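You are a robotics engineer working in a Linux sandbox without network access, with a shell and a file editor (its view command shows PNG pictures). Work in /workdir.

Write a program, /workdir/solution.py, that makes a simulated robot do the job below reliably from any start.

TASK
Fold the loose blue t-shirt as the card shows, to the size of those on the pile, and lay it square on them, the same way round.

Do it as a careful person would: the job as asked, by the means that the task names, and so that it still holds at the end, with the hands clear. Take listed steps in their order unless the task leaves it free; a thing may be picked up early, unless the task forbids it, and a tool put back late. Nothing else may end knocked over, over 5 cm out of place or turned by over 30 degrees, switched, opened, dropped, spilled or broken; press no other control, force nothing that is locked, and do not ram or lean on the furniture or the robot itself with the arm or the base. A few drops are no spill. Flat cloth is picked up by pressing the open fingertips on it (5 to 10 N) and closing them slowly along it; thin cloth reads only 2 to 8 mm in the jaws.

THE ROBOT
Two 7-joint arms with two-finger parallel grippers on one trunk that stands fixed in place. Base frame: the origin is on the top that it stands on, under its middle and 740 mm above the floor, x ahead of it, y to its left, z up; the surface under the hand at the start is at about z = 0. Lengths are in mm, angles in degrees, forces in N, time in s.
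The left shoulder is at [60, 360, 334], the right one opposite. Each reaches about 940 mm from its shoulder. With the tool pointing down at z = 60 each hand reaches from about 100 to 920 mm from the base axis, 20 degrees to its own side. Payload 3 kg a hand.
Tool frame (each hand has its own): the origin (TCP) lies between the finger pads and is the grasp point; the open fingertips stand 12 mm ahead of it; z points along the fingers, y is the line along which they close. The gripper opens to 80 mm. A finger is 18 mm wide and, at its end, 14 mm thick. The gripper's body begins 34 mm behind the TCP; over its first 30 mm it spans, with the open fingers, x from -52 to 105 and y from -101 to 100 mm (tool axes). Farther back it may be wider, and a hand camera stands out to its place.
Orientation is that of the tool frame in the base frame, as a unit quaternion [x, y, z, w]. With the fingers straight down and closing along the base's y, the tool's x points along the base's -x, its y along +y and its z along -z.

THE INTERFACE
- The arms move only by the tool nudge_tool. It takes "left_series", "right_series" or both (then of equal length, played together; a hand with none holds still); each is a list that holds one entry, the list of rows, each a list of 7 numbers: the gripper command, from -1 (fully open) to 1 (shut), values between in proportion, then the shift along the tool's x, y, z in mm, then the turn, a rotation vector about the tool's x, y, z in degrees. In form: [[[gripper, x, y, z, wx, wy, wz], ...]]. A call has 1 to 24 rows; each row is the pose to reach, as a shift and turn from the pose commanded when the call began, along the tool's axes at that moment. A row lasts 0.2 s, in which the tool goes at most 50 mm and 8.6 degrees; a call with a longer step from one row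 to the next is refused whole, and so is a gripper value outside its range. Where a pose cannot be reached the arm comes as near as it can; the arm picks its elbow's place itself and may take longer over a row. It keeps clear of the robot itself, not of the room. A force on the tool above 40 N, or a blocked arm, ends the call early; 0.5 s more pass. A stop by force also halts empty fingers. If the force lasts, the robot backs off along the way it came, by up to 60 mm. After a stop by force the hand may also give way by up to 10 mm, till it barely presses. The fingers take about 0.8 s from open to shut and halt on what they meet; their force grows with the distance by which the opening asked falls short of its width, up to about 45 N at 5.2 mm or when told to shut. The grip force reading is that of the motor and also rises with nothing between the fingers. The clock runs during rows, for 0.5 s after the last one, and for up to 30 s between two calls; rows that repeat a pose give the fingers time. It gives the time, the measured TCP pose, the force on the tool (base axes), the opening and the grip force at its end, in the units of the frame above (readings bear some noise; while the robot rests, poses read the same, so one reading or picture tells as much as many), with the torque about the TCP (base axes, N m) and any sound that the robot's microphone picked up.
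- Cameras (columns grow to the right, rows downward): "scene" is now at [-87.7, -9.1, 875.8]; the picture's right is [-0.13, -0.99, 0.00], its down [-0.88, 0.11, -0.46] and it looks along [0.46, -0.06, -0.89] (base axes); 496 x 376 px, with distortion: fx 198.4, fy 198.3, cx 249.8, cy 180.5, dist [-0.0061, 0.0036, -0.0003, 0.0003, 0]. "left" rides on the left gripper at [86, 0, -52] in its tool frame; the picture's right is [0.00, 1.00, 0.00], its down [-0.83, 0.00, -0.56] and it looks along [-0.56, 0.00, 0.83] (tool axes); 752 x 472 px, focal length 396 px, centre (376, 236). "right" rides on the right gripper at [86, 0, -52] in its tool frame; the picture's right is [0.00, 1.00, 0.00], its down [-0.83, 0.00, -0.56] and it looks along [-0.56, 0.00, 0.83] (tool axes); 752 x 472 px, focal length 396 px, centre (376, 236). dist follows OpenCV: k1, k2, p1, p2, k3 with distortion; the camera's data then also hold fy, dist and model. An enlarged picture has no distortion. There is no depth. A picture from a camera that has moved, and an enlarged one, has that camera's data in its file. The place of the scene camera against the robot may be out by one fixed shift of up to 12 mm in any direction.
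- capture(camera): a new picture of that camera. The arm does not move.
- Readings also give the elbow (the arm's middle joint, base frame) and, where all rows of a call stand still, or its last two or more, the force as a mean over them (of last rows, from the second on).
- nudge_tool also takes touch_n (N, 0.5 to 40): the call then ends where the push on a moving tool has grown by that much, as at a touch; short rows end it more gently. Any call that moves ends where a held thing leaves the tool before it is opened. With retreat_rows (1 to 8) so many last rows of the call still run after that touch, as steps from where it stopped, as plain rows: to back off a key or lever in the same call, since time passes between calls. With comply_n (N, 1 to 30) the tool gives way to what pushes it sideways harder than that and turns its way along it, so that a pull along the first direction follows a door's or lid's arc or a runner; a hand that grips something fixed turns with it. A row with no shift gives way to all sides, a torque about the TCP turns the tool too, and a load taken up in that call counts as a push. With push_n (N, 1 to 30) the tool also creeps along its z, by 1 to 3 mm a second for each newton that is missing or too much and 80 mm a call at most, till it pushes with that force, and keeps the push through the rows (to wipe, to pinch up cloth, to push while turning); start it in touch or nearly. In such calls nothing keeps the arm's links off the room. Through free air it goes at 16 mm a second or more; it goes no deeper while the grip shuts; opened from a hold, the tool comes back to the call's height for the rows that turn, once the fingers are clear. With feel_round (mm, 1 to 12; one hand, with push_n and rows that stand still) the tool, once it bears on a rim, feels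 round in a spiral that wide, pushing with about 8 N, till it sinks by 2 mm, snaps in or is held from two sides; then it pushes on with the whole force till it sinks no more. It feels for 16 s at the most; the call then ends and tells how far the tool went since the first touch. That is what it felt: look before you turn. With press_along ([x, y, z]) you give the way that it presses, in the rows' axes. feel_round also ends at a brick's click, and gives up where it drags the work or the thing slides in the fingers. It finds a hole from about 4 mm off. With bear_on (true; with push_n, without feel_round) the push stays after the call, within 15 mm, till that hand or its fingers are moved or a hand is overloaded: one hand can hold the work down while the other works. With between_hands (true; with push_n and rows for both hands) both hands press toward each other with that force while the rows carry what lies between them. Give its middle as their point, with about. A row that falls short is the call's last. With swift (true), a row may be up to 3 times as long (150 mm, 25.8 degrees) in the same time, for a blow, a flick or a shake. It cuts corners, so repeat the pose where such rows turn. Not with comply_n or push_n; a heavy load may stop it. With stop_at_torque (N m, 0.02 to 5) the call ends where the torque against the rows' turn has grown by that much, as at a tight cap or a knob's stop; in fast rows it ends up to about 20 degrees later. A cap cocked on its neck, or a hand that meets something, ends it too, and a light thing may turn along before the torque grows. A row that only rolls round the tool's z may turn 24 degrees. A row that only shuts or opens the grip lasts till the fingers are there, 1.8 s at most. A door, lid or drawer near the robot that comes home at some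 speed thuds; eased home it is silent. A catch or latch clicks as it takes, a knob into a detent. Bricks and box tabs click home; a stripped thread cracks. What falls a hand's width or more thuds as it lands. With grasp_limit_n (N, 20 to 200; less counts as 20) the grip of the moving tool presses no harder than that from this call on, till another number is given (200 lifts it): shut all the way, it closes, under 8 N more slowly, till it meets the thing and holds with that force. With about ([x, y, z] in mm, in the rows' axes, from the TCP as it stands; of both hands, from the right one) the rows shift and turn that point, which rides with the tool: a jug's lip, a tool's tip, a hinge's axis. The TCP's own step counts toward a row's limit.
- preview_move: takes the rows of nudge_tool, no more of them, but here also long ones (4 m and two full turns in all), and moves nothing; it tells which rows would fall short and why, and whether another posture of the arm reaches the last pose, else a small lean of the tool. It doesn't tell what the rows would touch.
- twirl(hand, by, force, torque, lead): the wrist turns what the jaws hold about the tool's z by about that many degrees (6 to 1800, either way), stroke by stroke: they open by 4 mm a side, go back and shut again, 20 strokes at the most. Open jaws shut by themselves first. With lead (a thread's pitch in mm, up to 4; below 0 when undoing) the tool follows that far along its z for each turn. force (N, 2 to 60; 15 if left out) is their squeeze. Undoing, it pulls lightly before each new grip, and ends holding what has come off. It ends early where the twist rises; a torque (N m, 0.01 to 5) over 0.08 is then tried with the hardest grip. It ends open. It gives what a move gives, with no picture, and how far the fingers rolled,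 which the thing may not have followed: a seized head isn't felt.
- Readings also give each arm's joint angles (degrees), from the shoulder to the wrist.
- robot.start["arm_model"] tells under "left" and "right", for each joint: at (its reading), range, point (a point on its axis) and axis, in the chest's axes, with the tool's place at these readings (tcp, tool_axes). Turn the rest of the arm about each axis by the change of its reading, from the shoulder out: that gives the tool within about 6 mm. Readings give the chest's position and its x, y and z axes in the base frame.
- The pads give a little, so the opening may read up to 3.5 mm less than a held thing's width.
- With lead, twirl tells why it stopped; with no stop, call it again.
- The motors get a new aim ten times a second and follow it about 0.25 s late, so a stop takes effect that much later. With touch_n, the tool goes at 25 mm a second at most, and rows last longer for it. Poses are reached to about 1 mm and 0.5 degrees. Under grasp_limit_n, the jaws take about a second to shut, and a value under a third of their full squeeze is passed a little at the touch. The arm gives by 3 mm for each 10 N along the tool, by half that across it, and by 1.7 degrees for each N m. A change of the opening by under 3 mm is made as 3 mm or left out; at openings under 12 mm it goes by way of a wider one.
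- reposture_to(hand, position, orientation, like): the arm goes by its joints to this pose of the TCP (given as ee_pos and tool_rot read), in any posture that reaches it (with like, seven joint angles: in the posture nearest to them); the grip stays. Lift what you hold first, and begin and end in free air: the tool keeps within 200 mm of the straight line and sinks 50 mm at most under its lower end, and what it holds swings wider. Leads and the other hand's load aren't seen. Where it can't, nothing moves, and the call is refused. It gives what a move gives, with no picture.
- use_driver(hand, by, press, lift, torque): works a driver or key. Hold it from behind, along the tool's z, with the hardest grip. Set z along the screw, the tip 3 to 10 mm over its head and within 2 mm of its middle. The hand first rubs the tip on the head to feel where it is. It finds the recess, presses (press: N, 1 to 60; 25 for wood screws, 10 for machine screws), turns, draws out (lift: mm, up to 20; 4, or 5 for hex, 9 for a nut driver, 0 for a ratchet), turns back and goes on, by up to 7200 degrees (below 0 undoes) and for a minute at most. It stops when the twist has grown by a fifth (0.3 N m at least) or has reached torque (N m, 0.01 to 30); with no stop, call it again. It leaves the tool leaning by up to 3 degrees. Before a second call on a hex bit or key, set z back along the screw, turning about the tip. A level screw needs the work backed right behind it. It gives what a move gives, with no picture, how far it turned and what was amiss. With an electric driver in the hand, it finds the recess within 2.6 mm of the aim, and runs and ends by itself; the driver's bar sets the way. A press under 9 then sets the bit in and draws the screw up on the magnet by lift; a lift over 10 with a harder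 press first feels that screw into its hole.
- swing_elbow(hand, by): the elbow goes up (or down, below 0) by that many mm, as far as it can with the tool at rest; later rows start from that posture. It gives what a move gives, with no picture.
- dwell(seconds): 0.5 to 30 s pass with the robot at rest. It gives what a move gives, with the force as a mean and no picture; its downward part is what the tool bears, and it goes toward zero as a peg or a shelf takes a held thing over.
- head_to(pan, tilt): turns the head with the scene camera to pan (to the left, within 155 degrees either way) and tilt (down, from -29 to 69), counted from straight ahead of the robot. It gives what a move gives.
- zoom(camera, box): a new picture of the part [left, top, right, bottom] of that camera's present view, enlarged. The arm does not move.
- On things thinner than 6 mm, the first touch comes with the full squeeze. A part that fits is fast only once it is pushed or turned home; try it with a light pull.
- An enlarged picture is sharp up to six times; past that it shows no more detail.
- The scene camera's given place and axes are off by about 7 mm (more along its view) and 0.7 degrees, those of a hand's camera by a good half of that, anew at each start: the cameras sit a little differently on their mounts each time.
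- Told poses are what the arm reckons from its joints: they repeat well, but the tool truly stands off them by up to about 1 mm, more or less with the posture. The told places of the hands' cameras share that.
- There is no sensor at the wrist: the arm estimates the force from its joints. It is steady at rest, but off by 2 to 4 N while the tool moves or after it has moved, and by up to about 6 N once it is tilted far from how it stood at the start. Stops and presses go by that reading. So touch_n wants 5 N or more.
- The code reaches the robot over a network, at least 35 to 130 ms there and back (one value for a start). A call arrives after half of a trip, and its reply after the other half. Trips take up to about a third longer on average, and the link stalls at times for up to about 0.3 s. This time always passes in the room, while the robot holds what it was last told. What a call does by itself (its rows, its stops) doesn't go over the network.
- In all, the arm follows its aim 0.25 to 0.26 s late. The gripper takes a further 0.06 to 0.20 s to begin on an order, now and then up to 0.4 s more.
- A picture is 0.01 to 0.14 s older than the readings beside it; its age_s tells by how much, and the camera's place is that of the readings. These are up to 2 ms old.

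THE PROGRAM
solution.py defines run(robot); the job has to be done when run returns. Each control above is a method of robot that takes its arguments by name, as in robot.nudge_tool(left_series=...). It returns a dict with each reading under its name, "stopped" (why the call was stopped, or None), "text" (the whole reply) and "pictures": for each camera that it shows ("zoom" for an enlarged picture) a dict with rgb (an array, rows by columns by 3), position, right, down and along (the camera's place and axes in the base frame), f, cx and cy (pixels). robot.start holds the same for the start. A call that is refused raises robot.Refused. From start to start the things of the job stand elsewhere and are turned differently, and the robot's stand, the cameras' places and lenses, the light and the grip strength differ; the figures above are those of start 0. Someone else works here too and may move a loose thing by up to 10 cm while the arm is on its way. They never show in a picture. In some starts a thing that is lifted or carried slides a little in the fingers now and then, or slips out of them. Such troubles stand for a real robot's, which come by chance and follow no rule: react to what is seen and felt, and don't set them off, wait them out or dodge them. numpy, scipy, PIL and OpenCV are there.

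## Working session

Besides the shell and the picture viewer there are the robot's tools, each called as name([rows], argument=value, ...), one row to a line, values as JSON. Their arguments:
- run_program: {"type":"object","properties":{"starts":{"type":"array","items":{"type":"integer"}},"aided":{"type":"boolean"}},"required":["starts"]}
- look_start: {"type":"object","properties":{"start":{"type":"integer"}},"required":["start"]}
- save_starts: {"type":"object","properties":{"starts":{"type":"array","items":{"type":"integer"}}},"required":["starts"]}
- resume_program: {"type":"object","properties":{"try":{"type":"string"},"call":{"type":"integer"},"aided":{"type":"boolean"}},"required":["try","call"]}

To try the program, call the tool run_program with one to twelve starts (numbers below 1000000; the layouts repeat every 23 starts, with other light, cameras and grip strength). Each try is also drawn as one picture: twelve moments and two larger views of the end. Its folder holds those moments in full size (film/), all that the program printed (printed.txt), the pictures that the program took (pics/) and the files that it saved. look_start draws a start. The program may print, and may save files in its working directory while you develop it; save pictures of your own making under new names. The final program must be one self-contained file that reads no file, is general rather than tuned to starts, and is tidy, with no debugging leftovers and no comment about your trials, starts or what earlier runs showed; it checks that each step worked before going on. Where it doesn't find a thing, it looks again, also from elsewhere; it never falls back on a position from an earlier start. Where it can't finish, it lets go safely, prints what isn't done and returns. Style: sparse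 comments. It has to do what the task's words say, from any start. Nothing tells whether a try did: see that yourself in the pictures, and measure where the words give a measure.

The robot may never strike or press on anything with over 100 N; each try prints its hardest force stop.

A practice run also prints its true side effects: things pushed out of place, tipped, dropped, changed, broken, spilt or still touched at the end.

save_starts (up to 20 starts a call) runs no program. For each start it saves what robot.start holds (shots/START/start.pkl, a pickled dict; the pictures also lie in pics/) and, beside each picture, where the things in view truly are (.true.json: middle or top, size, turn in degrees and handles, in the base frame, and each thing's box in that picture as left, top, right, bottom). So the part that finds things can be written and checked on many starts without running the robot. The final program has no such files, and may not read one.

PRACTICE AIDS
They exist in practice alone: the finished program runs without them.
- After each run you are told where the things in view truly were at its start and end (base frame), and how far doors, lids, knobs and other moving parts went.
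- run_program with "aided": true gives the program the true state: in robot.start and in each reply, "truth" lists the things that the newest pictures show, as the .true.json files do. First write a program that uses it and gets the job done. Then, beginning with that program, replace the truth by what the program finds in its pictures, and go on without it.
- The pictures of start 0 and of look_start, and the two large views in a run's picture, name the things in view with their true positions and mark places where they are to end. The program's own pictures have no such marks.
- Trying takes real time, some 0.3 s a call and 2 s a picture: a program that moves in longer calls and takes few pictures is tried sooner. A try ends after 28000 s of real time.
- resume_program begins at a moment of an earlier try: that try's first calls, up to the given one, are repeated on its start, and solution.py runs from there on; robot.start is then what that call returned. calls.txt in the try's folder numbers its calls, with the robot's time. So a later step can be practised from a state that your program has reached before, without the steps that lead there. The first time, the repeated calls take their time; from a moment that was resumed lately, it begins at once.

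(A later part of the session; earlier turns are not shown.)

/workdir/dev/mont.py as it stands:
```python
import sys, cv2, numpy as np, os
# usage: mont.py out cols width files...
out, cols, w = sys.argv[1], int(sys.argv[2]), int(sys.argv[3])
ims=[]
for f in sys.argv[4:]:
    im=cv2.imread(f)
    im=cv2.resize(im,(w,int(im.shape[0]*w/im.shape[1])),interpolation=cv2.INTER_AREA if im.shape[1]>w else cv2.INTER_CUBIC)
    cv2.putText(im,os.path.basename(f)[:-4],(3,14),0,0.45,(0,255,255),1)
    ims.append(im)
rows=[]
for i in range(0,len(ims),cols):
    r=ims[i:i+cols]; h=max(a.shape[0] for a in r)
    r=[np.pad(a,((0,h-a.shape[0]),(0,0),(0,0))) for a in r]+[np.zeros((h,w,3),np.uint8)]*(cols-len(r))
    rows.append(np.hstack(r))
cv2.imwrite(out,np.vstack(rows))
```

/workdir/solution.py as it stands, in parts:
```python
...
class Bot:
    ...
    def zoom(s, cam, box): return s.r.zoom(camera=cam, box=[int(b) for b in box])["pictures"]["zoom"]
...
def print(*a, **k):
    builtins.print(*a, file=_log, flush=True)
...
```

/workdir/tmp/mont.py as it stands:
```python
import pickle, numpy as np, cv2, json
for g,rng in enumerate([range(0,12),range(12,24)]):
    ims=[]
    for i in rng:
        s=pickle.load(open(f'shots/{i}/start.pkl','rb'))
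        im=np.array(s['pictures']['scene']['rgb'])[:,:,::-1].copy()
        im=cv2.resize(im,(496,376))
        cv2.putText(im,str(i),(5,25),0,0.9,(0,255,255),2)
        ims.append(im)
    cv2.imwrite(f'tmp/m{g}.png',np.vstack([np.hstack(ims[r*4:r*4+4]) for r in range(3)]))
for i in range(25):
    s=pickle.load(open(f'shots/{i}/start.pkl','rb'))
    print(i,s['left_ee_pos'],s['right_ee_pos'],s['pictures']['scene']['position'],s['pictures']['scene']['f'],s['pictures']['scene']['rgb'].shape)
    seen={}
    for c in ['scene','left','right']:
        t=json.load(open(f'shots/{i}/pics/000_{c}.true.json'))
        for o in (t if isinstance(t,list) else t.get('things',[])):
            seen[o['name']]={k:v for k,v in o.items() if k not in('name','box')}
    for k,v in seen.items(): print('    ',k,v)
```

```bash
cd /workdir
cat > dev/core.py <<'E'
import numpy as np
import cv2
from scipy import ndimage as ndi
from scipy.optimize import least_squares
from scipy.spatial.transform import Rotation as Rot

HANDS = ("left", "right")
FOOT = {"left": np.array([60.0, 360.0]), "right": np.array([60.0, -360.0])}
OPEN, SHUT = -1.0, 1.0


def unit(v):
    return np.asarray(v, float) / max(np.linalg.norm(v), 1e-9)


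def perp(u):
    return np.array([-u[1], u[0]])


def heading(v):
    return float(np.degrees(np.arctan2(v[1], v[0])))


def along(deg):
    return np.array([np.cos(np.radians(deg)), np.sin(np.radians(deg))])


def wrap(a, period=360.0):
    return (a + period / 2) % period - period / 2


def at(p, z):
    return np.array([p[0], p[1], z], float)


def dist(a, b):
    return float(np.linalg.norm(np.asarray(a, float) - b))


def jaws(mm):
    return 1 - mm / 40.0


def ori(yaw=0.0, lean=0.0):
    """Fingers down, closing across the heading yaw, their tips leaning toward it."""
    return Rot.from_euler("ZY", [yaw, 180 - lean], degrees=True)


def tipped(rot, toward, deg):
    return Rot.from_rotvec(-deg * at(perp(unit(toward)), 0), degrees=True) * rot


class Arms:
    def __init__(self, robot):
        self.robot = robot
        self.now = robot.start
        self.aim = {h: self.measured(h) for h in HANDS}
        self.grip = {h: float(np.clip(jaws(self.now[h + "_grip_width"]), -1, 1)) for h in HANDS}
        for h in HANDS:
            if self.width(h) < 25 and self.now[h + "_gripper_force"] > 2: self.grip[h] = SHUT  # DEV

    def measured(self, h):
        return np.array(self.now[h + "_ee_pos"], float), Rot.from_quat(self.now[h + "_tool_rot"])

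    def pos(self, h):
        return self.aim[h][0].copy()

    def rot(self, h):
        return self.aim[h][1]

    def width(self, h):
        return self.now[h + "_grip_width"]

    def row(self, h, p, q, g):
        p0, back = self.aim[h][0], self.aim[h][1].inv()
        return [float(v) for v in (g, *back.apply(p - p0), *(back * q).as_rotvec(degrees=True))]

    def play(self, poses, **options):
        """Runs rows of (place, turn, grip) for each hand; True if all were reached."""
        for first in range(0, len(next(iter(poses.values()))), 24):
            part = {h: rows[first:first + 24] for h, rows in poses.items()}
            series = {h + "_series": [[self.row(h, *r) for r in rows]] for h, rows in part.items()}
            self.now = self.robot.nudge_tool(**series, **options)
            reached = not self.now["stopped"]
            for h, rows in part.items():
                p, q, self.grip[h] = rows[-1]
                self.aim[h] = (p, q)
            trace(self, part, options)  # DEV
            for h in HANDS:
                p, q = self.measured(h)
                if dist(p, self.aim[h][0]) > 12 or (q.inv() * self.aim[h][1]).magnitude() > 0.1:
                    self.aim[h], reached = (p, q), reached and "push_n" in options
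                elif self.now["stopped"] and "now the measured one" in self.now["stopped"]:
                    self.aim[h] = (p, q)
                elif h in part and ("push_n" in options or self.now["stopped"]):
                    self.aim[h] = (p, self.aim[h][1])
            if not reached:
                return False
        return True

    def rows(self, ways, step=48.0, turn=8.3):
        """Rows through the waypoints (place, turn, grip) of each hand; None keeps a value."""
        paths = {}
        for h, way in ways.items():
            path = [(*self.aim[h], self.grip[h])]
            for w in ([way] if isinstance(way, tuple) else way):
                p, q, g = (old if new is None else new for old, new in zip(path[-1], (*w, None, None)))
                path.append((np.array(p, float), q, g))
            paths[h] = path
        out = {h: [] for h in paths}
        for i in range(1, max(map(len, paths.values()))):
            legs = {h: (path[min(i, len(path)) - 1], path[min(i, len(path) - 1)]) for h, path in paths.items()}
            turns = {h: (a[1].inv() * b[1]).as_rotvec(degrees=True) for h, (a, b) in legs.items()}
            n = max(max(dist(a[0], b[0]) / step, np.linalg.norm(turns[h]) / turn) for h, (a, b) in legs.items())
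            n = max(1, int(np.ceil(n)))
            for h, (a, b) in legs.items():
                out[h] += [(a[0] + (b[0] - a[0]) * k / n, a[1] * Rot.from_rotvec(turns[h] * k / n, degrees=True), b[2])
                           for k in range(1, n + 1)]
        return out

    def move(self, ways, step=48.0, rest=0, **options):
        return self.play({h: rows + rows[-1:] * rest for h, rows in self.rows(ways, step).items()}, **options)

    def reaches(self, ways):
        series = {h + "_series": [[self.row(h, p, q, self.grip[h]) for p, q in way]] for h, way in ways.items()}
        reply = self.robot.preview_move(**series)["text"]
        if "short" in reply: log("preview", reply[:230])  # DEV
        return "short" not in reply

    def reposture(self, h, p, q):
        side = -1 if h == "left" else 1
        like = [side * heading(np.asarray(p[:2]) - FOOT[h]), -15, 0, 130, 0, 65, 0]
        self.now = self.robot.reposture_to(hand=h, position=[float(v) for v in p],
                                           orientation=[float(v) for v in q.as_quat()], like=like)
        self.aim[h] = (np.array(p, float), q) if dist(self.measured(h)[0], p) < 5 else self.measured(h)


# Top views are maps of the table: far side up, the robot's left on the left.
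MAP_X, MAP_Y, CELL, MAP_SHAPE = 800.0, 700.0, 2.0, (470, 820)


def map_xy(rows, cols):
    return np.stack([MAP_X - np.asarray(rows) * CELL, MAP_Y - np.asarray(cols) * CELL], -1)


def map_px(p):
    p = np.asarray(p, float)
    return np.stack([MAP_Y - p[..., 1], MAP_X - p[..., 0]], -1) / CELL


MAP = map_xy(*np.indices(MAP_SHAPE))


def points(mask):
    return map_xy(*np.nonzero(mask))


def project(pic, p):
    d = np.asarray(p, float) - pic["position"]
    depth = np.maximum(d @ pic["along"], 1e-3)
    return np.stack([pic["f"] * (d @ pic["right"]) / depth + pic["cx"] - 0.5,
                     pic.get("fy", pic["f"]) * (d @ pic["down"]) / depth + pic["cy"] - 0.5], -1)


def top_view(pic, z=3.0, image=None):
    uv = project(pic, np.dstack([MAP, np.full(MAP_SHAPE, z)])).astype(np.float32)
    return cv2.remap(np.asarray(pic["rgb"]) if image is None else image, uv, None, cv2.INTER_LINEAR)


def warmth(rgb):
    f = cv2.GaussianBlur(rgb.astype(np.float32), (0, 0), 0.7)
    return (f[..., 0] - f[..., 2]) / (f[..., 0] + f[..., 2] + 12)


def largest(mask):
    labels, n = ndi.label(mask)
    return labels == 1 + np.argmax(ndi.sum(mask, labels, range(1, n + 1))) if n else mask
E
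cat > dev/dbg.py <<'E'
import time, builtins, pickle
T0 = time.time()
def log(*a):
    with open("log.txt", "a") as f: builtins.print(*[np.round(x, 1).tolist() if isinstance(x, np.ndarray) else (round(float(x), 2) if isinstance(x, (float, np.floating)) else x) for x in a], file=f)
def trace(s, part, options):
    r = s.now
    with open("trace.txt", "a") as f:
        f.write(f"{r['t']} w{time.time()-T0:.0f} n{len(next(iter(part.values())))} {options} " + " | ".join(f"{h[0]} {r[h+'_ee_pos']} e{np.round(s.measured(h)[0]-s.aim[h][0],1).tolist()} q{[round(v) for v in r[h+'_joint angles']]} w{r[h+'_grip_width']} g{r[h+'_gripper_force']} F{r[h+'_wrist_force']}" for h in part) + "\n")
    if r["stopped"] and "as much as was asked" not in r["stopped"]: log(r["t"], "STOP", r["stopped"][:120])
    for h in part:
        if dist(s.measured(h)[0], s.aim[h][0]) > 8 and not options: log(r["t"], "SHORT", h, s.measured(h)[0], "aim", s.aim[h][0], r[h + "_joint angles"], r["text"].split("t: ")[0][:200])
def shirt_truth(r):
    for t in (r.get("truth") or []):
        if t["name"] == "blue t-shirt": return t
_n = [0]
def save(top, tag, marks=(), t=None, lines=(), crop=(50, 560)):
    im = top[:, :, ::-1].copy()
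    for l in lines: cv2.polylines(im, [np.round(map_px(l) * 16).astype(np.int32)], True, (0, 255, 255), 1, cv2.LINE_AA, 4)
    for p in marks: cv2.circle(im, tuple(int(round(v)) for v in map_px(p)), 3, (0, 0, 255), -1)
    if t:
        log("   truth", [[int(v) for v in p] for p in t["own_corners"] + [t["neck"]]], "open", t["lies_open"], "top", t["top_z"])
        for p, s in zip(t["own_corners"] + [t["neck"]], ["H1", "H2", "S1", "S2", "N"]):
            q = tuple(int(round(v)) for v in map_px(p)); cv2.circle(im, q, 2, (0, 255, 0), -1); cv2.putText(im, s, q, 0, 0.4, (0, 255, 0), 1)
    _n[0] += 1
    cv2.imwrite(f"v{_n[0]:02d}_{tag}.png", im[:400 if crop[1] < 600 else None, crop[0]:crop[1]])
def which(robot):
    xs = [549.7,572.2,484.4,509.5,484.8,549.0,551.6,556.5,534.3,576.9,522.3,636.5,558.0,601.2,601.6,549.6,524.6,514.8,551.5,569.3,607.2,554.9,516.5]
    return int(np.argmin(np.abs(np.array(xs) - robot.start["left_ee_pos"][0])))
E
cat > dev/e8.py <<'E'
PARK = {"left": ([430, 390, 370], ori(0)), "right": ([400, -320, 400], ori(0))}
def tool(h, p, across, wall=900):
    """closes across the direction `across`"""
    out = np.asarray(p[:2]) - FOOT[h]; r = np.linalg.norm(out)
    yaw = wrap(heading(across) - heading(out) * 0.5, 180) + heading(out) * 0.5
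    lean = -np.clip((335 - r) * 0.3, 0, 30) * np.sign(along(yaw) @ out)
    if p[0] > wall - 120: lean = 20 * np.sign(along(yaw)[0])
    return ori(yaw, lean)
class Job:
    def __init__(s, robot):
        s.robot = robot; s.a = Arms(robot); s.k = which(robot)
        robot.head_to(pan=0, tilt=58)
        s.ref = robot.capture(camera="scene")["pictures"]["scene"]
        s.shift = np.zeros(2)
    def look(s, tag=None):
        uv = project(s.ref, [[x, y, 0] for x in (60, 780) for y in (-330, 520)])
        box = np.r_[uv.min(0), uv.max(0)].clip(0, [496, 376, 496, 376])
        r = s.robot.zoom(camera="scene", box=[int(v) for v in box])
        s.top = top_view(r["pictures"]["zoom"]); s.t = shirt_truth(r)
        m = (warmth(s.top) < -0.3) & (MAP[..., 1] > -330) & (MAP[..., 0] > 70)
        s.mask = ndi.binary_fill_holes(largest(ndi.binary_opening(m)))
        s.P = points(s.mask)
        if tag: save(s.top, tag, t=s.t)
    def tip(s, d):
        P = s.P; k = P @ unit(d); tip = P[k > k.max() - 3].mean(0)
        return tip, unit(P[np.linalg.norm(P - tip, axis=1) < 45].mean(0) - tip)
    def fine(s, h):
        pass
    def pinch(s, spots, z0=32, mm=56):
        a = s.a
        a.move({h: [(at(p, 140), q, jaws(mm)), (at(p, z0),)] for h, (p, q) in spots.items()})
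        t0 = a.now["t"]
        if s.k % 2:
            for h, (p, q) in spots.items(): a.move({h: (at(p, 6),)}, step=5, touch_n=6)
            a.move({h: (a.pos(h) - [0, 0, 1.0], None, SHUT) for h in spots}, rest=4)
        else:
            a.play({h: [(*a.aim[h], g) for g in [jaws(mm)] * 7 + list(np.linspace(jaws(mm), 1, 6)[1:]) + [1]] for h in spots}, push_n=7)
        log("pinch", a.now["t"], a.now["t"] - t0, {h: (a.now[h + "_ee_pos"], a.width(h), a.now[h + "_gripper_force"], a.now[h + "_wrist_force"][2]) for h in spots})
    def let_go(s, hands=HANDS):
        a = s.a
        a.move({h: [(None, None, jaws(50)), (a.pos(h) + [0, 0, 60],), (at(a.pos(h) * 0.7 + 0.3 * np.array(PARK[h][0]), 300 if h == "right" else 220),), PARK[h]] for h in hands})
def T(t, i): return np.array(t["own_corners"][i][:2])
def run(robot):
    j = Job(robot); a = j.a
    a.move({"left": ([420, 170, 430], ori(0, -34)), "right": ([230, -600, 430], ori(0, -34))})
    robot.capture(camera="left"); robot.capture(camera="right")
    a.move(PARK)
    j.look("heap")
    w = (warmth(j.top) > 0.16)[:, 250:400].mean(1) > 0.6
    wall = MAP_X - np.argmax(w) * CELL; log("wall", wall)
    c = j.P.mean(0); s2 = T(j.t, 3); u = unit(c - s2); p = s2 + u * 22
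    q = tool("left", p, u)
    for cand in (q, ori(0, -25), ori(-45, -25), ori(-90, 0), ori(-90, 20)):
        if a.reaches({"left": [(at(p, 140), cand), (at(p, 14), cand)]}): q = cand; break
    j.pinch({"left": (p, q)}, z0=40)
    a.move({"left": [(at(p + [30, 0], 150),), ([380, 200, 450], ori(0)), ([430, 400, 620], ori(0))]}, rest=2)
    a.move({"left": [([430, 400, 545],), ([425, 340, 515],), ([370, -50, 90], ori(-20)), ([360, -110, 28],)]})
    j.let_go(["left"]); j.look("rope")
    sp = {}
    for h, d, i in (("left", [0, 1], 1), ("right", [0, -1], 3)):
        tip, u = j.tip(d); log(h, "tip", tip, "truth", T(j.t, i))
        p = T(j.t, i) + u * 20
        sp[h] = (p, tool(h, p, u))
    j.pinch(sp)
    L = dist(a.pos("left"), a.pos("right")) - 4; log("L", L)
    def pair(x, yc, z, L, lean=0, turn=0):
        e = along(90 + turn) * L / 2
        return {"left": (at(np.array([x, yc]) + e, z), ori(0, lean)), "right": (at(np.array([x, yc]) - e, z), ori(0, lean))}
    def path(pts): return {h: [p[h] for p in pts] for h in HANDS}
    yc = -125 + L / 2
    a.move(path([pair(380, yc, 200, L), pair(330, yc, 420, L), pair(240, yc, 400, L)]), rest=2)
    a.move(path([pair(240, yc, 335, L), pair(300, yc, 305, L), pair(wall - 100, yc, 60, L, 10), pair(wall - 75, yc, 28, L, 15)]))
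    j.let_go(); j.look("tri")
    sp = {}
    for h, d, i in (("left", [0.5, 1], 1), ("right", [-1, 0], 2)):
        tip, u = j.tip(d); log(h, "tip", tip, "truth", T(j.t, i))
        p = T(j.t, i) + u * 20
        sp[h] = (p, tool(h, p, [1, 0] if h == "left" else [1, 0.6], wall))
    a.move({"right": ([350, -50, 300],)})
    j.pinch(sp)
    L0 = dist(a.pos("left"), a.pos("right")); log("L", L0)
    L = max(L0 - 4, 300); yc = 110
    a.move(path([pair(400, 220, 250, L0 - 5, 0, -25), pair(300, yc + 30, 570, L), pair(170, yc, 550, L, 0, -8)]), rest=3)
    log("hang", shirt_truth(robot.capture(camera="scene"))["own_corners"])
    a.move(path([pair(170, yc, 490, L, 0, -8), pair(215, yc, 465, L, 0, -6), pair(wall - 90, yc, 70, L, 15), pair(wall - 55, yc, 26, L, 22)]))
    j.let_go(); j.look("flat")
    a.move({"left": ([wall - 250, 110, 500], ori(0, -34), OPEN)})
    r = robot.capture(camera="left"); save(top_view(r["pictures"]["left"]), "flatL", t=shirt_truth(r))
E
cat dev/core.py dev/dbg.py dev/e8.py > solution.py
```

```text
(no output)
```

run_program(starts=[0,1,2,3,11,13,18,20], aided=true)

```text
start 0: the program ran to its end; ended at 85 s after 30 calls; force stops 1, the hardest at 40 N; side effects: none; picture: runs/010_start0/film.png
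truly, at the start (base frame, mm): blue t-shirt middle [185.0, -132.0, 26.0], its own corners (two of the hem, then the upper outer ends) [[127.0, -147.0, 6.0], [159.0, -104.0, 2.0], [190.0, -166.0, 1.0], [203.0, 13.0, 7.0]], the middle of its top edge [229.0, -99.0, 2.0], 21% lying open; folding card middle [467.0, -567.0, 133.0], turned -100.0 degrees; folded blue t-shirt middle [20.0, -588.0, 10.0], turned -93.0 degrees
truly, at the end (base frame, mm): blue t-shirt middle [564.0, 137.0, 11.0], its own corners (two of the hem, then the upper outer ends) [[375.0, 164.0, 7.0], [613.0, 335.0, 36.0], [631.0, 349.0, 18.0], [601.0, -146.0, 24.0]], the middle of its top edge [533.0, 101.0, 31.0], 42% lying open; folding card middle [467.0, -567.0, 133.0], turned -100.0 degrees

start 1: the program ran to its end; ended at 77 s after 35 calls; force stops 0; side effects: none; picture: runs/010_start1/film.png
truly, at the start (base frame, mm): blue t-shirt middle [180.0, -105.0, 26.0], its own corners (two of the hem, then the upper outer ends) [[121.0, -112.0, 6.0], [159.0, -74.0, 2.0], [181.0, -140.0, 1.0], [219.0, 36.0, 7.0]], the middle of its top edge [229.0, -79.0, 2.0], 20% lying open; folding card middle [557.0, -654.0, 133.0], turned -104.0 degrees; folded blue t-shirt middle [181.0, -579.0, 52.0], turned -71.0 degrees
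truly, at the end (base frame, mm): blue t-shirt middle [541.0, 96.0, 6.0], its own corners (two of the hem, then the upper outer ends) [[519.0, 371.0, 2.0], [654.0, 288.0, 4.0], [675.0, -53.0, 15.0], [250.0, 80.0, 1.0]], the middle of its top edge [471.0, -99.0, 2.0], 80% lying open

start 2: the program ran to its end; ended at 80 s after 30 calls; force stops 4, the hardest at 48 N; side effects: none; picture: runs/010_start2/film.png
truly, at the start (base frame, mm): blue t-shirt middle [162.0, -129.0, 26.0], its own corners (two of the hem, then the upper outer ends) [[120.0, -173.0, 6.0], [126.0, -119.0, 2.0], [184.0, -156.0, 1.0], [101.0, 4.0, 7.0]], the middle of its top edge [183.0, -78.0, 2.0], 20% lying open; folding card middle [561.0, -699.0, 133.0], turned -85.0 degrees; folded blue t-shirt middle [196.0, -602.0, 52.0], turned -115.0 degrees; folded blue t-shirt middle [203.0, -606.0, 31.0], turned -114.0 degrees; folded blue t-shirt middle [200.0, -597.0, 10.0], turned -116.0 degrees
truly, at the end (base frame, mm): blue t-shirt middle [161.0, -129.0, 26.0], its own corners (two of the hem, then the upper outer ends) [[120.0, -173.0, 6.0], [126.0, -119.0, 2.0], [184.0, -156.0, 1.0], [101.0, 5.0, 2.0]], the middle of its top edge [183.0, -78.0, 2.0], 21% lying open

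start 3: the program ran to its end; ended at 82 s after 35 calls; force stops 1, the hardest at 59 N; side effects: none; picture: runs/010_start3/film.png
truly, at the start (base frame, mm): blue t-shirt middle [170.0, -114.0, 26.0], its own corners (two of the hem, then the upper outer ends) [[118.0, -143.0, 6.0], [140.0, -94.0, 2.0], [184.0, -147.0, 1.0], [155.0, 31.0, 7.0]], the middle of its top edge [207.0, -72.0, 2.0], 20% lying open; folding card middle [517.0, -724.0, 133.0], turned -96.0 degrees
truly, at the end (base frame, mm): blue t-shirt middle [561.0, 130.0, 10.0], its own corners (two of the hem, then the upper outer ends) [[490.0, 216.0, 7.0], [619.0, 340.0, 2.0], [460.0, 310.0, 4.0], [675.0, -144.0, 22.0]], the middle of its top edge [661.0, 109.0, 2.0], 41% lying open

start 11: the program ran to its end; ended at 75 s after 35 calls; force stops 2, the hardest at 40 N; side effects: none; picture: runs/010_start11/film.png
truly, at the start (base frame, mm): blue t-shirt middle [181.0, -12.0, 26.0], its own corners (two of the hem, then the upper outer ends) [[133.0, -46.0, 6.0], [148.0, 5.0, 2.0], [198.0, -42.0, 1.0], [148.0, 130.0, 7.0]], the middle of its top edge [212.0, 34.0, 2.0], 20% lying open; folding card middle [478.0, -441.0, 133.0], turned -94.0 degrees; folded blue t-shirt middle [121.0, -580.0, 52.0], turned -103.0 degrees
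truly, at the end (base frame, mm): blue t-shirt middle [545.0, 124.0, 6.0], its own corners (two of the hem, then the upper outer ends) [[540.0, 406.0, 2.0], [645.0, 294.0, 9.0], [699.0, -74.0, 29.0], [255.0, 130.0, 4.0]], the middle of its top edge [461.0, -67.0, 2.0], 81% lying open; folding card middle [480.0, -451.0, 133.0], turned -95.0 degrees

start 13: the program ran to its end; ended at 77 s after 37 calls; force stops 3, the hardest at 55 N; side effects: none; picture: runs/010_start13/film.png
truly, at the start (base frame, mm): blue t-shirt middle [163.0, -51.0, 26.0], its own corners (two of the hem, then the upper outer ends) [[119.0, -91.0, 6.0], [128.0, -38.0, 2.0], [184.0, -79.0, 1.0], [113.0, 86.0, 7.0]], the middle of its top edge [188.0, -1.0, 2.0], 20% lying open; folding card middle [488.0, -672.0, 133.0], turned -98.0 degrees
truly, at the end (base frame, mm): blue t-shirt middle [543.0, -35.0, 18.0], its own corners (two of the hem, then the upper outer ends) [[293.0, 17.0, 3.0], [412.0, -120.0, 2.0], [602.0, -83.0, 1.0], [484.0, 7.0, 1.0]], the middle of its top edge [595.0, -20.0, 3.0], 31% lying open

start 18: the program ran to its end; ended at 81 s after 30 calls; force stops 0; side effects: none; picture: runs/010_start18/film.png
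truly, at the start (base frame, mm): blue t-shirt middle [189.0, -113.0, 26.0], its own corners (two of the hem, then the upper outer ends) [[137.0, -143.0, 6.0], [157.0, -93.0, 2.0], [203.0, -145.0, 1.0], [169.0, 31.0, 7.0]], the middle of its top edge [224.0, -70.0, 2.0], 20% lying open; folding card middle [524.0, -536.0, 133.0], turned -99.0 degrees; folded blue t-shirt middle [63.0, -584.0, 52.0], turned -86.0 degrees; folded blue t-shirt middle [76.0, -581.0, 31.0], turned -85.0 degrees; folded blue t-shirt middle [69.0, -578.0, 10.0], turned -87.0 degrees
truly, at the end (base frame, mm): blue t-shirt middle [511.0, 137.0, 11.0], its own corners (two of the hem, then the upper outer ends) [[620.0, 275.0, 1.0], [627.0, 274.0, 37.0], [653.0, -48.0, 15.0], [266.0, 203.0, 1.0]], the middle of its top edge [398.0, -17.0, 2.0], 56% lying open; folding card middle [524.0, -536.0, 133.0], turned -99.0 degrees

start 20: the program ran to its end; ended at 67 s after 30 calls; force stops 2, the hardest at 61 N; side effects: none; picture: runs/010_start20/film.png
truly, at the start (base frame, mm): blue t-shirt middle [128.0, -94.0, 26.0], its own corners (two of the hem, then the upper outer ends) [[70.0, -106.0, 6.0], [104.0, -65.0, 2.0], [132.0, -128.0, 1.0], [154.0, 50.0, 7.0]], the middle of its top edge [175.0, -63.0, 2.0], 20% lying open; folding card middle [499.0, -607.0, 133.0], turned -106.0 degrees; folded blue t-shirt middle [167.0, -591.0, 52.0], turned -93.0 degrees
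truly, at the end (base frame, mm): blue t-shirt middle [128.0, -94.0, 26.0], its own corners (two of the hem, then the upper outer ends) [[70.0, -106.0, 6.0], [104.0, -65.0, 2.0], [132.0, -128.0, 1.0], [154.0, 50.0, 7.0]], the middle of its top edge [175.0, -63.0, 2.0], 20% lying open; folding card middle [499.0, -607.0, 133.0], turned -106.0 degrees
```

```bash
cd /workdir; for k in 0 2 3 11 13 18 20; do echo == $k; grep -v "truth \[\[\|^hang\|tip" runs/010_start$k/log.txt | cut -c1-190 | head -9; done; python3 dev/mont.py tmp/a.png 5 340 runs/010_start{0,1,3,11,18}/v02*.png runs/010_start{0,1,3,11,18}/v03*.png runs/010_start{0,1,3,11,18}/v04*.png
```

```text
== 0
wall 682.0
pinch 14.0 4.3 {'left': ([201.5, -10.2, 15.1], 2.0, 44.7, 6.2)}
pinch 45.2 12.7 {'left': ([421.9, 358.4, 15.1], 4.3, 44.6, 6.7), 'right': ([340.9, -78.6, 17.1], 2.6, 6.9, 6.7)}
L 440.45
63.5 STOP stopped in row 9 (left hand): the force on the tool passed its limit at 40 N (the readings are from after the stop) (han
63.5 SHORT left [538.5, 336.3, 226.4] aim [597.7, 295.8, 32.0] [-19.3, -7.2, 22.7, 147.5, 5.3, 27.8, 0.5] 
63.5 SHORT right [529.6, 182.9, 197.0] aim [644.0, 322.7, 32.0] [14.4, 41.8, 43.7, 93.4, -44.1, 49.9, 55.4] 
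pinch 67.2 3.7 {'left': ([543.3, 336.3, 199.5], 0.0, 30.9, 0.6), 'right': ([533.3, 183.5, 171.3], 0.0, 32.3, 1.2)}
L 155.7
== 2
wall 754.0
pinch 21.8 11.5 {'left': ([110.8, -15.4, 15.5], 0.0, 0.2, 4.0)}
39.4 STOP stopped in row 12 (left hand): the arm was blocked (arm near the other arm); the commanded pose is now the measured one
39.4 SHORT left [232.8, 41.5, 216.4] aim [131.8, -138.1, 32.0] [-47.3, 63.4, 107.7, 154.4, -62.4, 74.1, 58.6] 
39.4 SHORT right [196.3, -94.3, 227.8] aim [91.6, 22.7, 32.0] [30.1, -44.6, 38.5, 168.4, 32.0, 54.2, -38.7] 
pinch 43.8 4.4 {'left': ([237.6, 46.8, 199.6], 0.0, 19.9, 1.7), 'right': ([199.4, -98.2, 204.9], 0.0, 21.0, 1.2)}
L 146.04
46.2 STOP stopped in row 10 (left hand): the force on the tool passed its limit at 40 N (the readings are from after the stop) (ha
46.2 SHORT left [363.4, 35.3, 196.8] aim [240.0, 21.0, 400.0] [-47.9, 57.1, 95.5, 141.5, -62.2, 66.3, 83.4] 
== 3
wall 666.0
pinch 13.2 3.8 {'left': ([155.9, 8.6, 15.0], 3.3, 41.0, 5.5)}
pinch 38.0 6.0 {'left': ([409.8, 342.8, 16.1], 3.3, 40.9, 4.5), 'right': ([354.8, -115.8, 12.5], 4.4, 13.4, 3.6)}
L 458.7
57.4 STOP stopped in row 9 (left hand): the arm was blocked (arm near the other arm); the commanded pose is now the measured one
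57.4 SHORT left [564.5, 338.7, 190.4] aim [604.6, 326.2, 32.0] [93.1, -43.1, -92.9, 139.7, -71.1, 44.2, 49.9] 
57.4 SHORT right [452.2, 227.0, 177.3] aim [479.6, 306.0, 32.0] [-86.9, -50.1, 130.0, 84.9, 40.6, 65.1, 11.5] 
pinch 65.4 8.0 {'left': ([572.9, 337.9, 155.9], 0.0, 31.7, 1.1), 'right': ([461.3, 254.1, 116.8], 0.0, 31.6, 1.7)}
L 143.86
== 11
wall 736.0
pinch 13.2 4.3 {'left': ([153.1, 107.8, 17.2], 3.6, 21.1, 5.1)}
33.4 STOP stopped in row 6 (right hand): the force on the tool passed its limit at 40 N (the readings are from after the stop); th
34.3 STOP stopped in row 2 (right hand): the force on the tool passed its limit at 40 N (the readings are from after the stop); th
pinch 34.3 4.3 {'left': ([367.7, 327.4, 18.0], 23.3, 0.1, 0.5), 'right': ([356.2, -119.8, 12.1], 52.8, 0.0, 1.8)}
L 443.39
pinch 58.0 5.6 {'left': ([662.4, 307.1, 21.3], 8.6, 4.9, 2.2), 'right': ([336.5, 164.6, 14.5], 4.3, 20.9, 3.1)}
L 356.54
== 13
wall 704.0
preview left hand would fall short: row 2 (row 2: the arm would meet the robot's body; short by 25.0 mm and 0.0 degrees; no clear posture reaches the last pose from here; it does with the to
pinch 13.7 4.0 {'left': ([120.5, 63.9, 25.2], 0.0, 29.6, 7.6)}
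29.5 SHORT left [218.3, 85.8, 207.6] aim [127.9, -50.9, 32.0] [53.3, -30.1, 8.2, 168.5, 5.6, 41.7, -3.3] 
29.5 SHORT right [193.3, -8.5, 217.6] aim [106.1, 129.8, 32.0] [23.7, -27.8, 48.8, 157.0, 29.1, 45.9, -30.0] 
pinch 32.8 3.3 {'left': ([218.3, 85.4, 206.4], 0.0, 29.3, 1.4), 'right': ([193.2, -8.3, 217.1], 0.0, 26.6, 0.0)}
L 93.7
34.7 STOP stopped in row 3 (left hand): the force on the tool passed its limit at 55 N (the readings are from after the stop) (han
34.7 SHORT left [245.6, 74.4, 199.7] aim [240.0, -31.3, 400.0] [74.1, -24.9, -20.2, 165.2, -11.2, 38.5, 12.7] 
== 18
wall 674.0
pinch 13.5 4.4 {'left': ([171.4, 9.3, 15.2], 3.3, 16.9, 7.7)}
pinch 39.5 9.0 {'left': ([374.2, 341.2, 16.7], 4.0, 24.1, 6.9), 'right': ([350.5, -94.5, 16.5], 4.3, 5.7, 6.7)}
L 432.34
pinch 63.0 4.8 {'left': ([572.9, 282.7, 18.6], 8.2, 24.4, 6.8), 'right': ([296.1, 186.4, 14.1], 4.0, 23.8, 6.9)}
L 293.11
== 20
wall 738.0
pinch 12.7 3.4 {'left': ([152.7, 28.0, 34.0], 0.0, 28.7, 3.2)}
29.3 SHORT left [189.2, 45.8, 202.0] aim [100.2, -84.6, 32.0] [45.3, -26.0, 25.5, 164.7, 17.3, 40.4, -18.4] 
29.3 SHORT right [223.1, -43.4, 213.6] aim [153.7, 70.0, 32.0] [16.8, -32.9, 50.5, 160.1, 34.2, 47.5, -28.0] 
pinch 33.4 4.1 {'left': ([189.2, 46.2, 180.8], 0.0, 30.1, 0.5), 'right': ([223.0, -43.1, 191.0], 0.0, 30.7, 1.8)}
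L 92.03
34.5 SHORT left [198.9, 43.4, 181.1] aim [240.0, -33.0, 400.0] [43.6, -21.1, 25.9, 164.9, 17.6, 35.0, -16.7] 
34.5 SHORT right [239.5, -52.7, 192.0] aim [240.0, -125.0, 400.0] [17.4, -26.8, 47.8, 161.9, 31.1, 40.3, -21.6] 
36.2 STOP stopped in row 3 (right hand): the force on the tool passed its limit at 56 N (the readings are from after the stop) (ha
```

View /workdir/tmp/a.png

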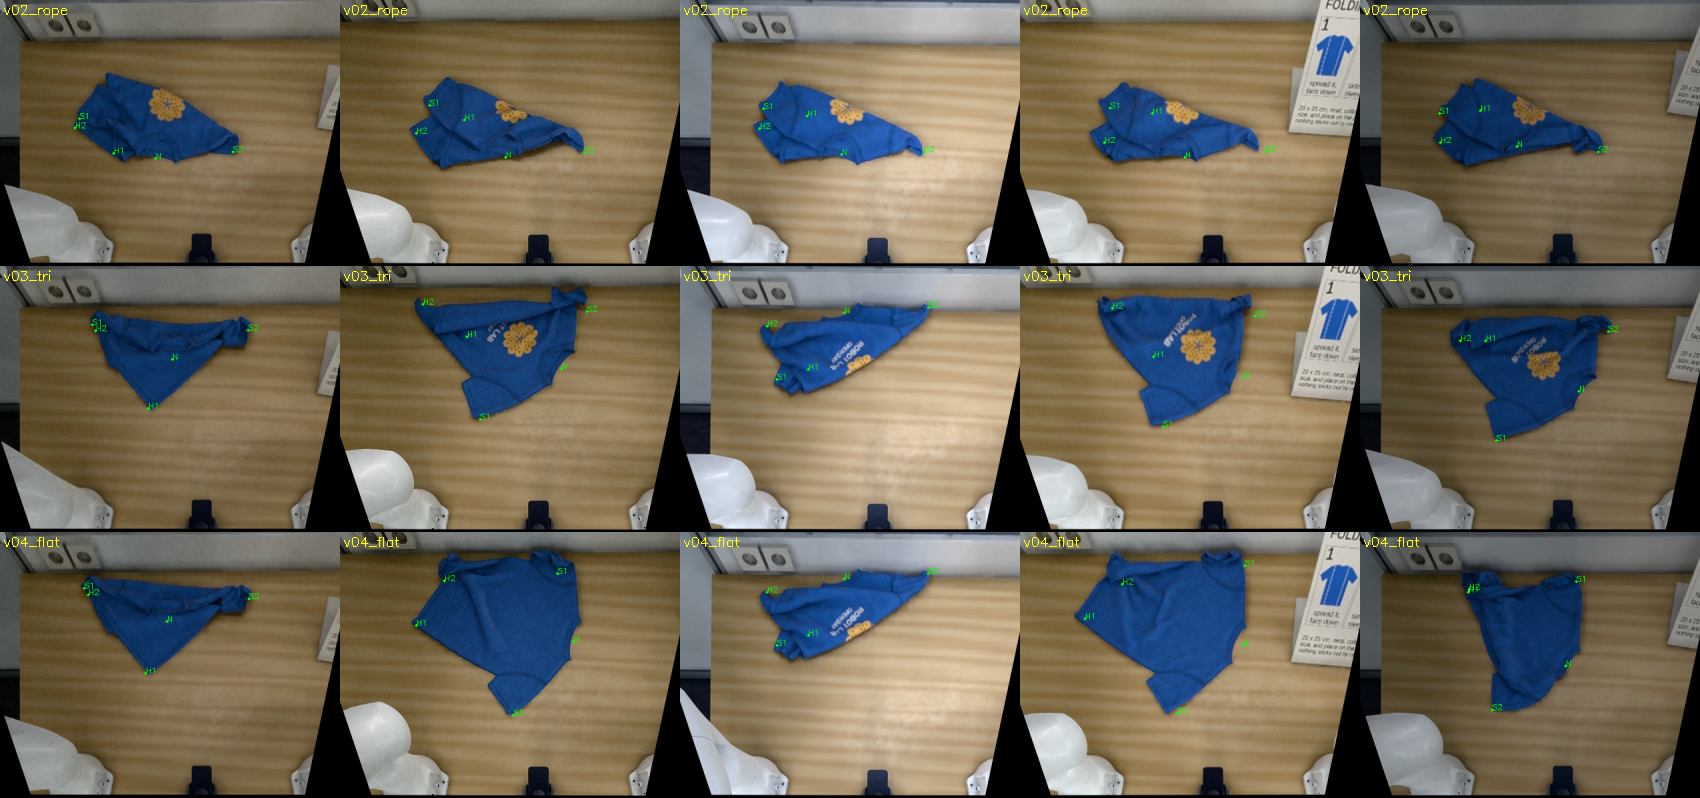

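```bash
cd /workdir; sed -n '3,5p;9,14p' runs/010_start11/trace.txt | cut -c1-290; echo; sed -n '3,4p;8,12p' runs/010_start18/trace.txt | cut -c1-290; echo;  sed -n '3,4p' runs/010_start20/trace.txt | cut -c1-290;  sed -n '3,5p' runs/010_start13/trace.txt | cut -c1-290; grep STOP runs/010_start{0,13}/log.txt | head -3; tail -1 runs/010_start1/calls.txt
```

```text
8.9 w9 n13 {} l [152.8, 108.1, 40.0] e[-0.3, -0.5, 0.0] q[48, 9, 20, 164, -13, 28, 4] w55.9 g0.2 F[-0.6, 0.2, 0.9]
10.8 w18 n7 {'touch_n': 6} l [152.9, 108.2, 17.3] e[-0.2, -0.4, 11.3] q[49, 15, 16, 163, -19, 24, 8] w55.9 g0.1 F[-0.5, 0.2, 0.7]
13.2 w33 n5 {} l [153.1, 107.8, 17.2] e[0.2, -0.4, 0.9] q[50, 15, 16, 163, -19, 24, 8] w3.6 g21.1 F[-0.6, 1.8, 5.1]
30.0 w94 n13 {} l [366.6, 327.7, 31.6] e[0.0, 0.2, -0.4] q[6, 13, 9, 163, 60, 7, 31] w56.4 g0.0 F[-0.8, -0.4, -0.1] | r [356.6, -119.9, 32.1] e[-0.7, 0.6, 0.1] q[21, 18, 12, 156, -28, 8, 4] w55.9 g0.0 F[2.5, -1.5, 0.2]
31.6 w101 n6 {'touch_n': 6} l [367.3, 327.7, 17.4] e[0.7, 0.2, 11.4] q[2, 17, 12, 161, 67, 5, 25] w56.4 g0.0 F[-0.4, -0.2, 2.0]
33.4 w109 n6 {'touch_n': 6} r [356.2, -119.6, 12.0] e[-1.1, 0.9, 6.0] q[25, 22, 6, 154, -32, 5, 7] w55.9 g0.1 F[1.0, -1.2, 0.5]
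34.3 w114 n5 {} l [367.7, 327.4, 18.0] e[0.7, -0.4, 1.3] q[2, 17, 13, 161, 67, 5, 24] w23.3 g0.1 F[-0.5, -1.2, 0.5] | r [356.2, -119.8, 12.1] e[0.0, -0.2, 1.1] q[25, 22, 6, 154, -32, 5, 7] w52.8 g0.0 F[0.6, -0.1, 1.8]
38.6 w137 n19 {} l [240.3, 319.5, 399.3] e[0.3, 1.1, -0.7] q[12, -74, 0, 160, 0, 94, 13] w4.3 g2.9 F[-0.2, -0.8, 0.6] | r [239.3, -125.4, 399.7] e[-0.7, -0.4, -0.3] q[24, -53, 21, 150, 17, 82, 35] w2.2 g20.8 F[1.6, -1.5, -1.4]
42.0 w152 n14 {} l [661.1, 318.9, 27.6] e[0.1, 0.5, -0.4] q[7, 37, -2, 123, 2, 6, 3] w4.3 g2.4 F[-1.3, -0.6, 0.9] | r [660.5, -125.3, 28.5] e[-0.5, -0.3, 0.5] q[13, 41, 6, 112, -34, 15, 49] w2.2 g21.4 F[1.3, -1.0, 1.7]

9.1 w7 n14 {} l [171.6, 10.2, 40.3] e[-0.4, 1.0, 0.3] q[63, 14, 6, 159, -15, 7, 1] w56.1 g0.1 F[-1.2, -0.2, -0.8]
13.5 w25 n13 {'push_n': 7} l [171.4, 9.3, 15.2] e[-0.6, 0.1, -24.8] q[66, 20, 2, 158, -17, 3, 3] w3.3 g16.9 F[0.0, 0.7, 7.7]
30.5 w89 n14 {} l [373.3, 340.3, 28.5] e[-0.4, 1.3, -3.5] q[25, 14, -24, 166, -27, 1, -59] w55.4 g0.0 F[-0.2, -0.9, -1.8] | r [349.9, -95.3, 31.9] e[-0.6, -0.2, -0.1] q[34, 18, 6, 155, -13, 8, -20] w56.1 g0.0 F[0.1, 1.3, -1.1]
39.5 w129 n13 {'push_n': 7} l [374.2, 341.2, 16.7] e[0.5, 2.2, -15.3] q[25, 18, -23, 166, -27, -2, -58] w4.0 g24.1 F[1.4, 1.2, 6.9] | r [350.5, -94.5, 16.5] e[0.0, 0.6, -15.5] q[36, 21, 3, 154, -14, 5, -18] w4.3 g5.7 F[-0.8, 0.9, 6.7]
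44.1 w152 n20 {} l [241.7, 307.5, 396.8] e[1.7, 0.2, -3.2] q[20, -73, -2, 160, -2, 93, 19] w4.0 g24.3 F[0.8, -0.6, -0.4] | r [241.4, -124.4, 396.9] e[1.4, 0.6, -3.1] q[39, -50, 11, 151, 8, 79, 44] w4.0 g5.3 F[1.7, 1.8, -1.2]
47.3 w166 n13 {} l [597.5, 307.3, 23.6] e[-1.5, -0.0, -4.4] q[11, 32, -3, 135, 10, -2, -2] w4.0 g24.0 F[0.1, -0.8, 0.6] | r [598.5, -124.9, 24.4] e[-0.5, 0.1, -3.6] q[29, 36, -7, 125, -19, 6, 42] w4.0 g5.1 F[-0.2, 1.4, -0.5]
52.0 w180 n13 {} l [431.3, 390.6, 366.4] e[1.3, 0.6, -3.6] q[14, -34, -17, 145, -10, 69, 4] w49.5 g0.0 F[-1.0, -0.3, -1.5] | r [401.8, -319.1, 397.9] e[1.8, 0.9, -2.1] q[20, -40, -10, 145, -7, 75, 13] w50.5 g0.1 F[-0.8, 1.2, -2.2]

9.3 w11 n15 {} l [152.7, 27.6, 40.5] e[-0.2, -0.4, 0.5] q[58, 13, 10, 162, -26, 5, 1] w56.0 g0.1 F[0.0, -0.2, 3.8]
12.7 w17 n13 {'push_n': 7} l [152.7, 28.0, 34.0] e[-0.2, -0.0, -6.0] q[60, 15, 7, 162, -28, 4, 2] w0.0 g28.7 F[0.1, -0.8, 3.2]
9.7 w12 n14 {} l [118.9, 66.0, 40.1] e[-0.9, 0.9, 0.1] q[51, 11, 23, 162, 53, 25, 22] w55.9 g0.0 F[0.2, -2.5, 1.1]
11.3 w24 n7 {'touch_n': 6} l [120.9, 64.3, 25.7] e[1.1, -0.8, 19.7] q[50, 15, 24, 161, 55, 22, 18] w55.9 g0.0 F[1.2, -0.9, 3.7]
13.7 w37 n5 {} l [120.5, 63.9, 25.2] e[-0.4, -0.4, 0.5] q[50, 15, 24, 160, 55, 22, 19] w0.0 g29.6 F[2.3, -3.4, 7.6]
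runs/010_start0/log.txt:63.5 STOP stopped in row 9 (left hand): the force on the tool passed its limit at 40 N (the readings are from after the stop) (han
runs/010_start13/log.txt:34.7 STOP stopped in row 3 (left hand): the force on the tool passed its limit at 55 N (the readings are from after the stop) (han
runs/010_start13/log.txt:38.0 STOP stopped in row 3 (right hand): the force on the tool passed its limit at 50 N (the readings are from after the stop) (ha
35 76.9 s capture
```

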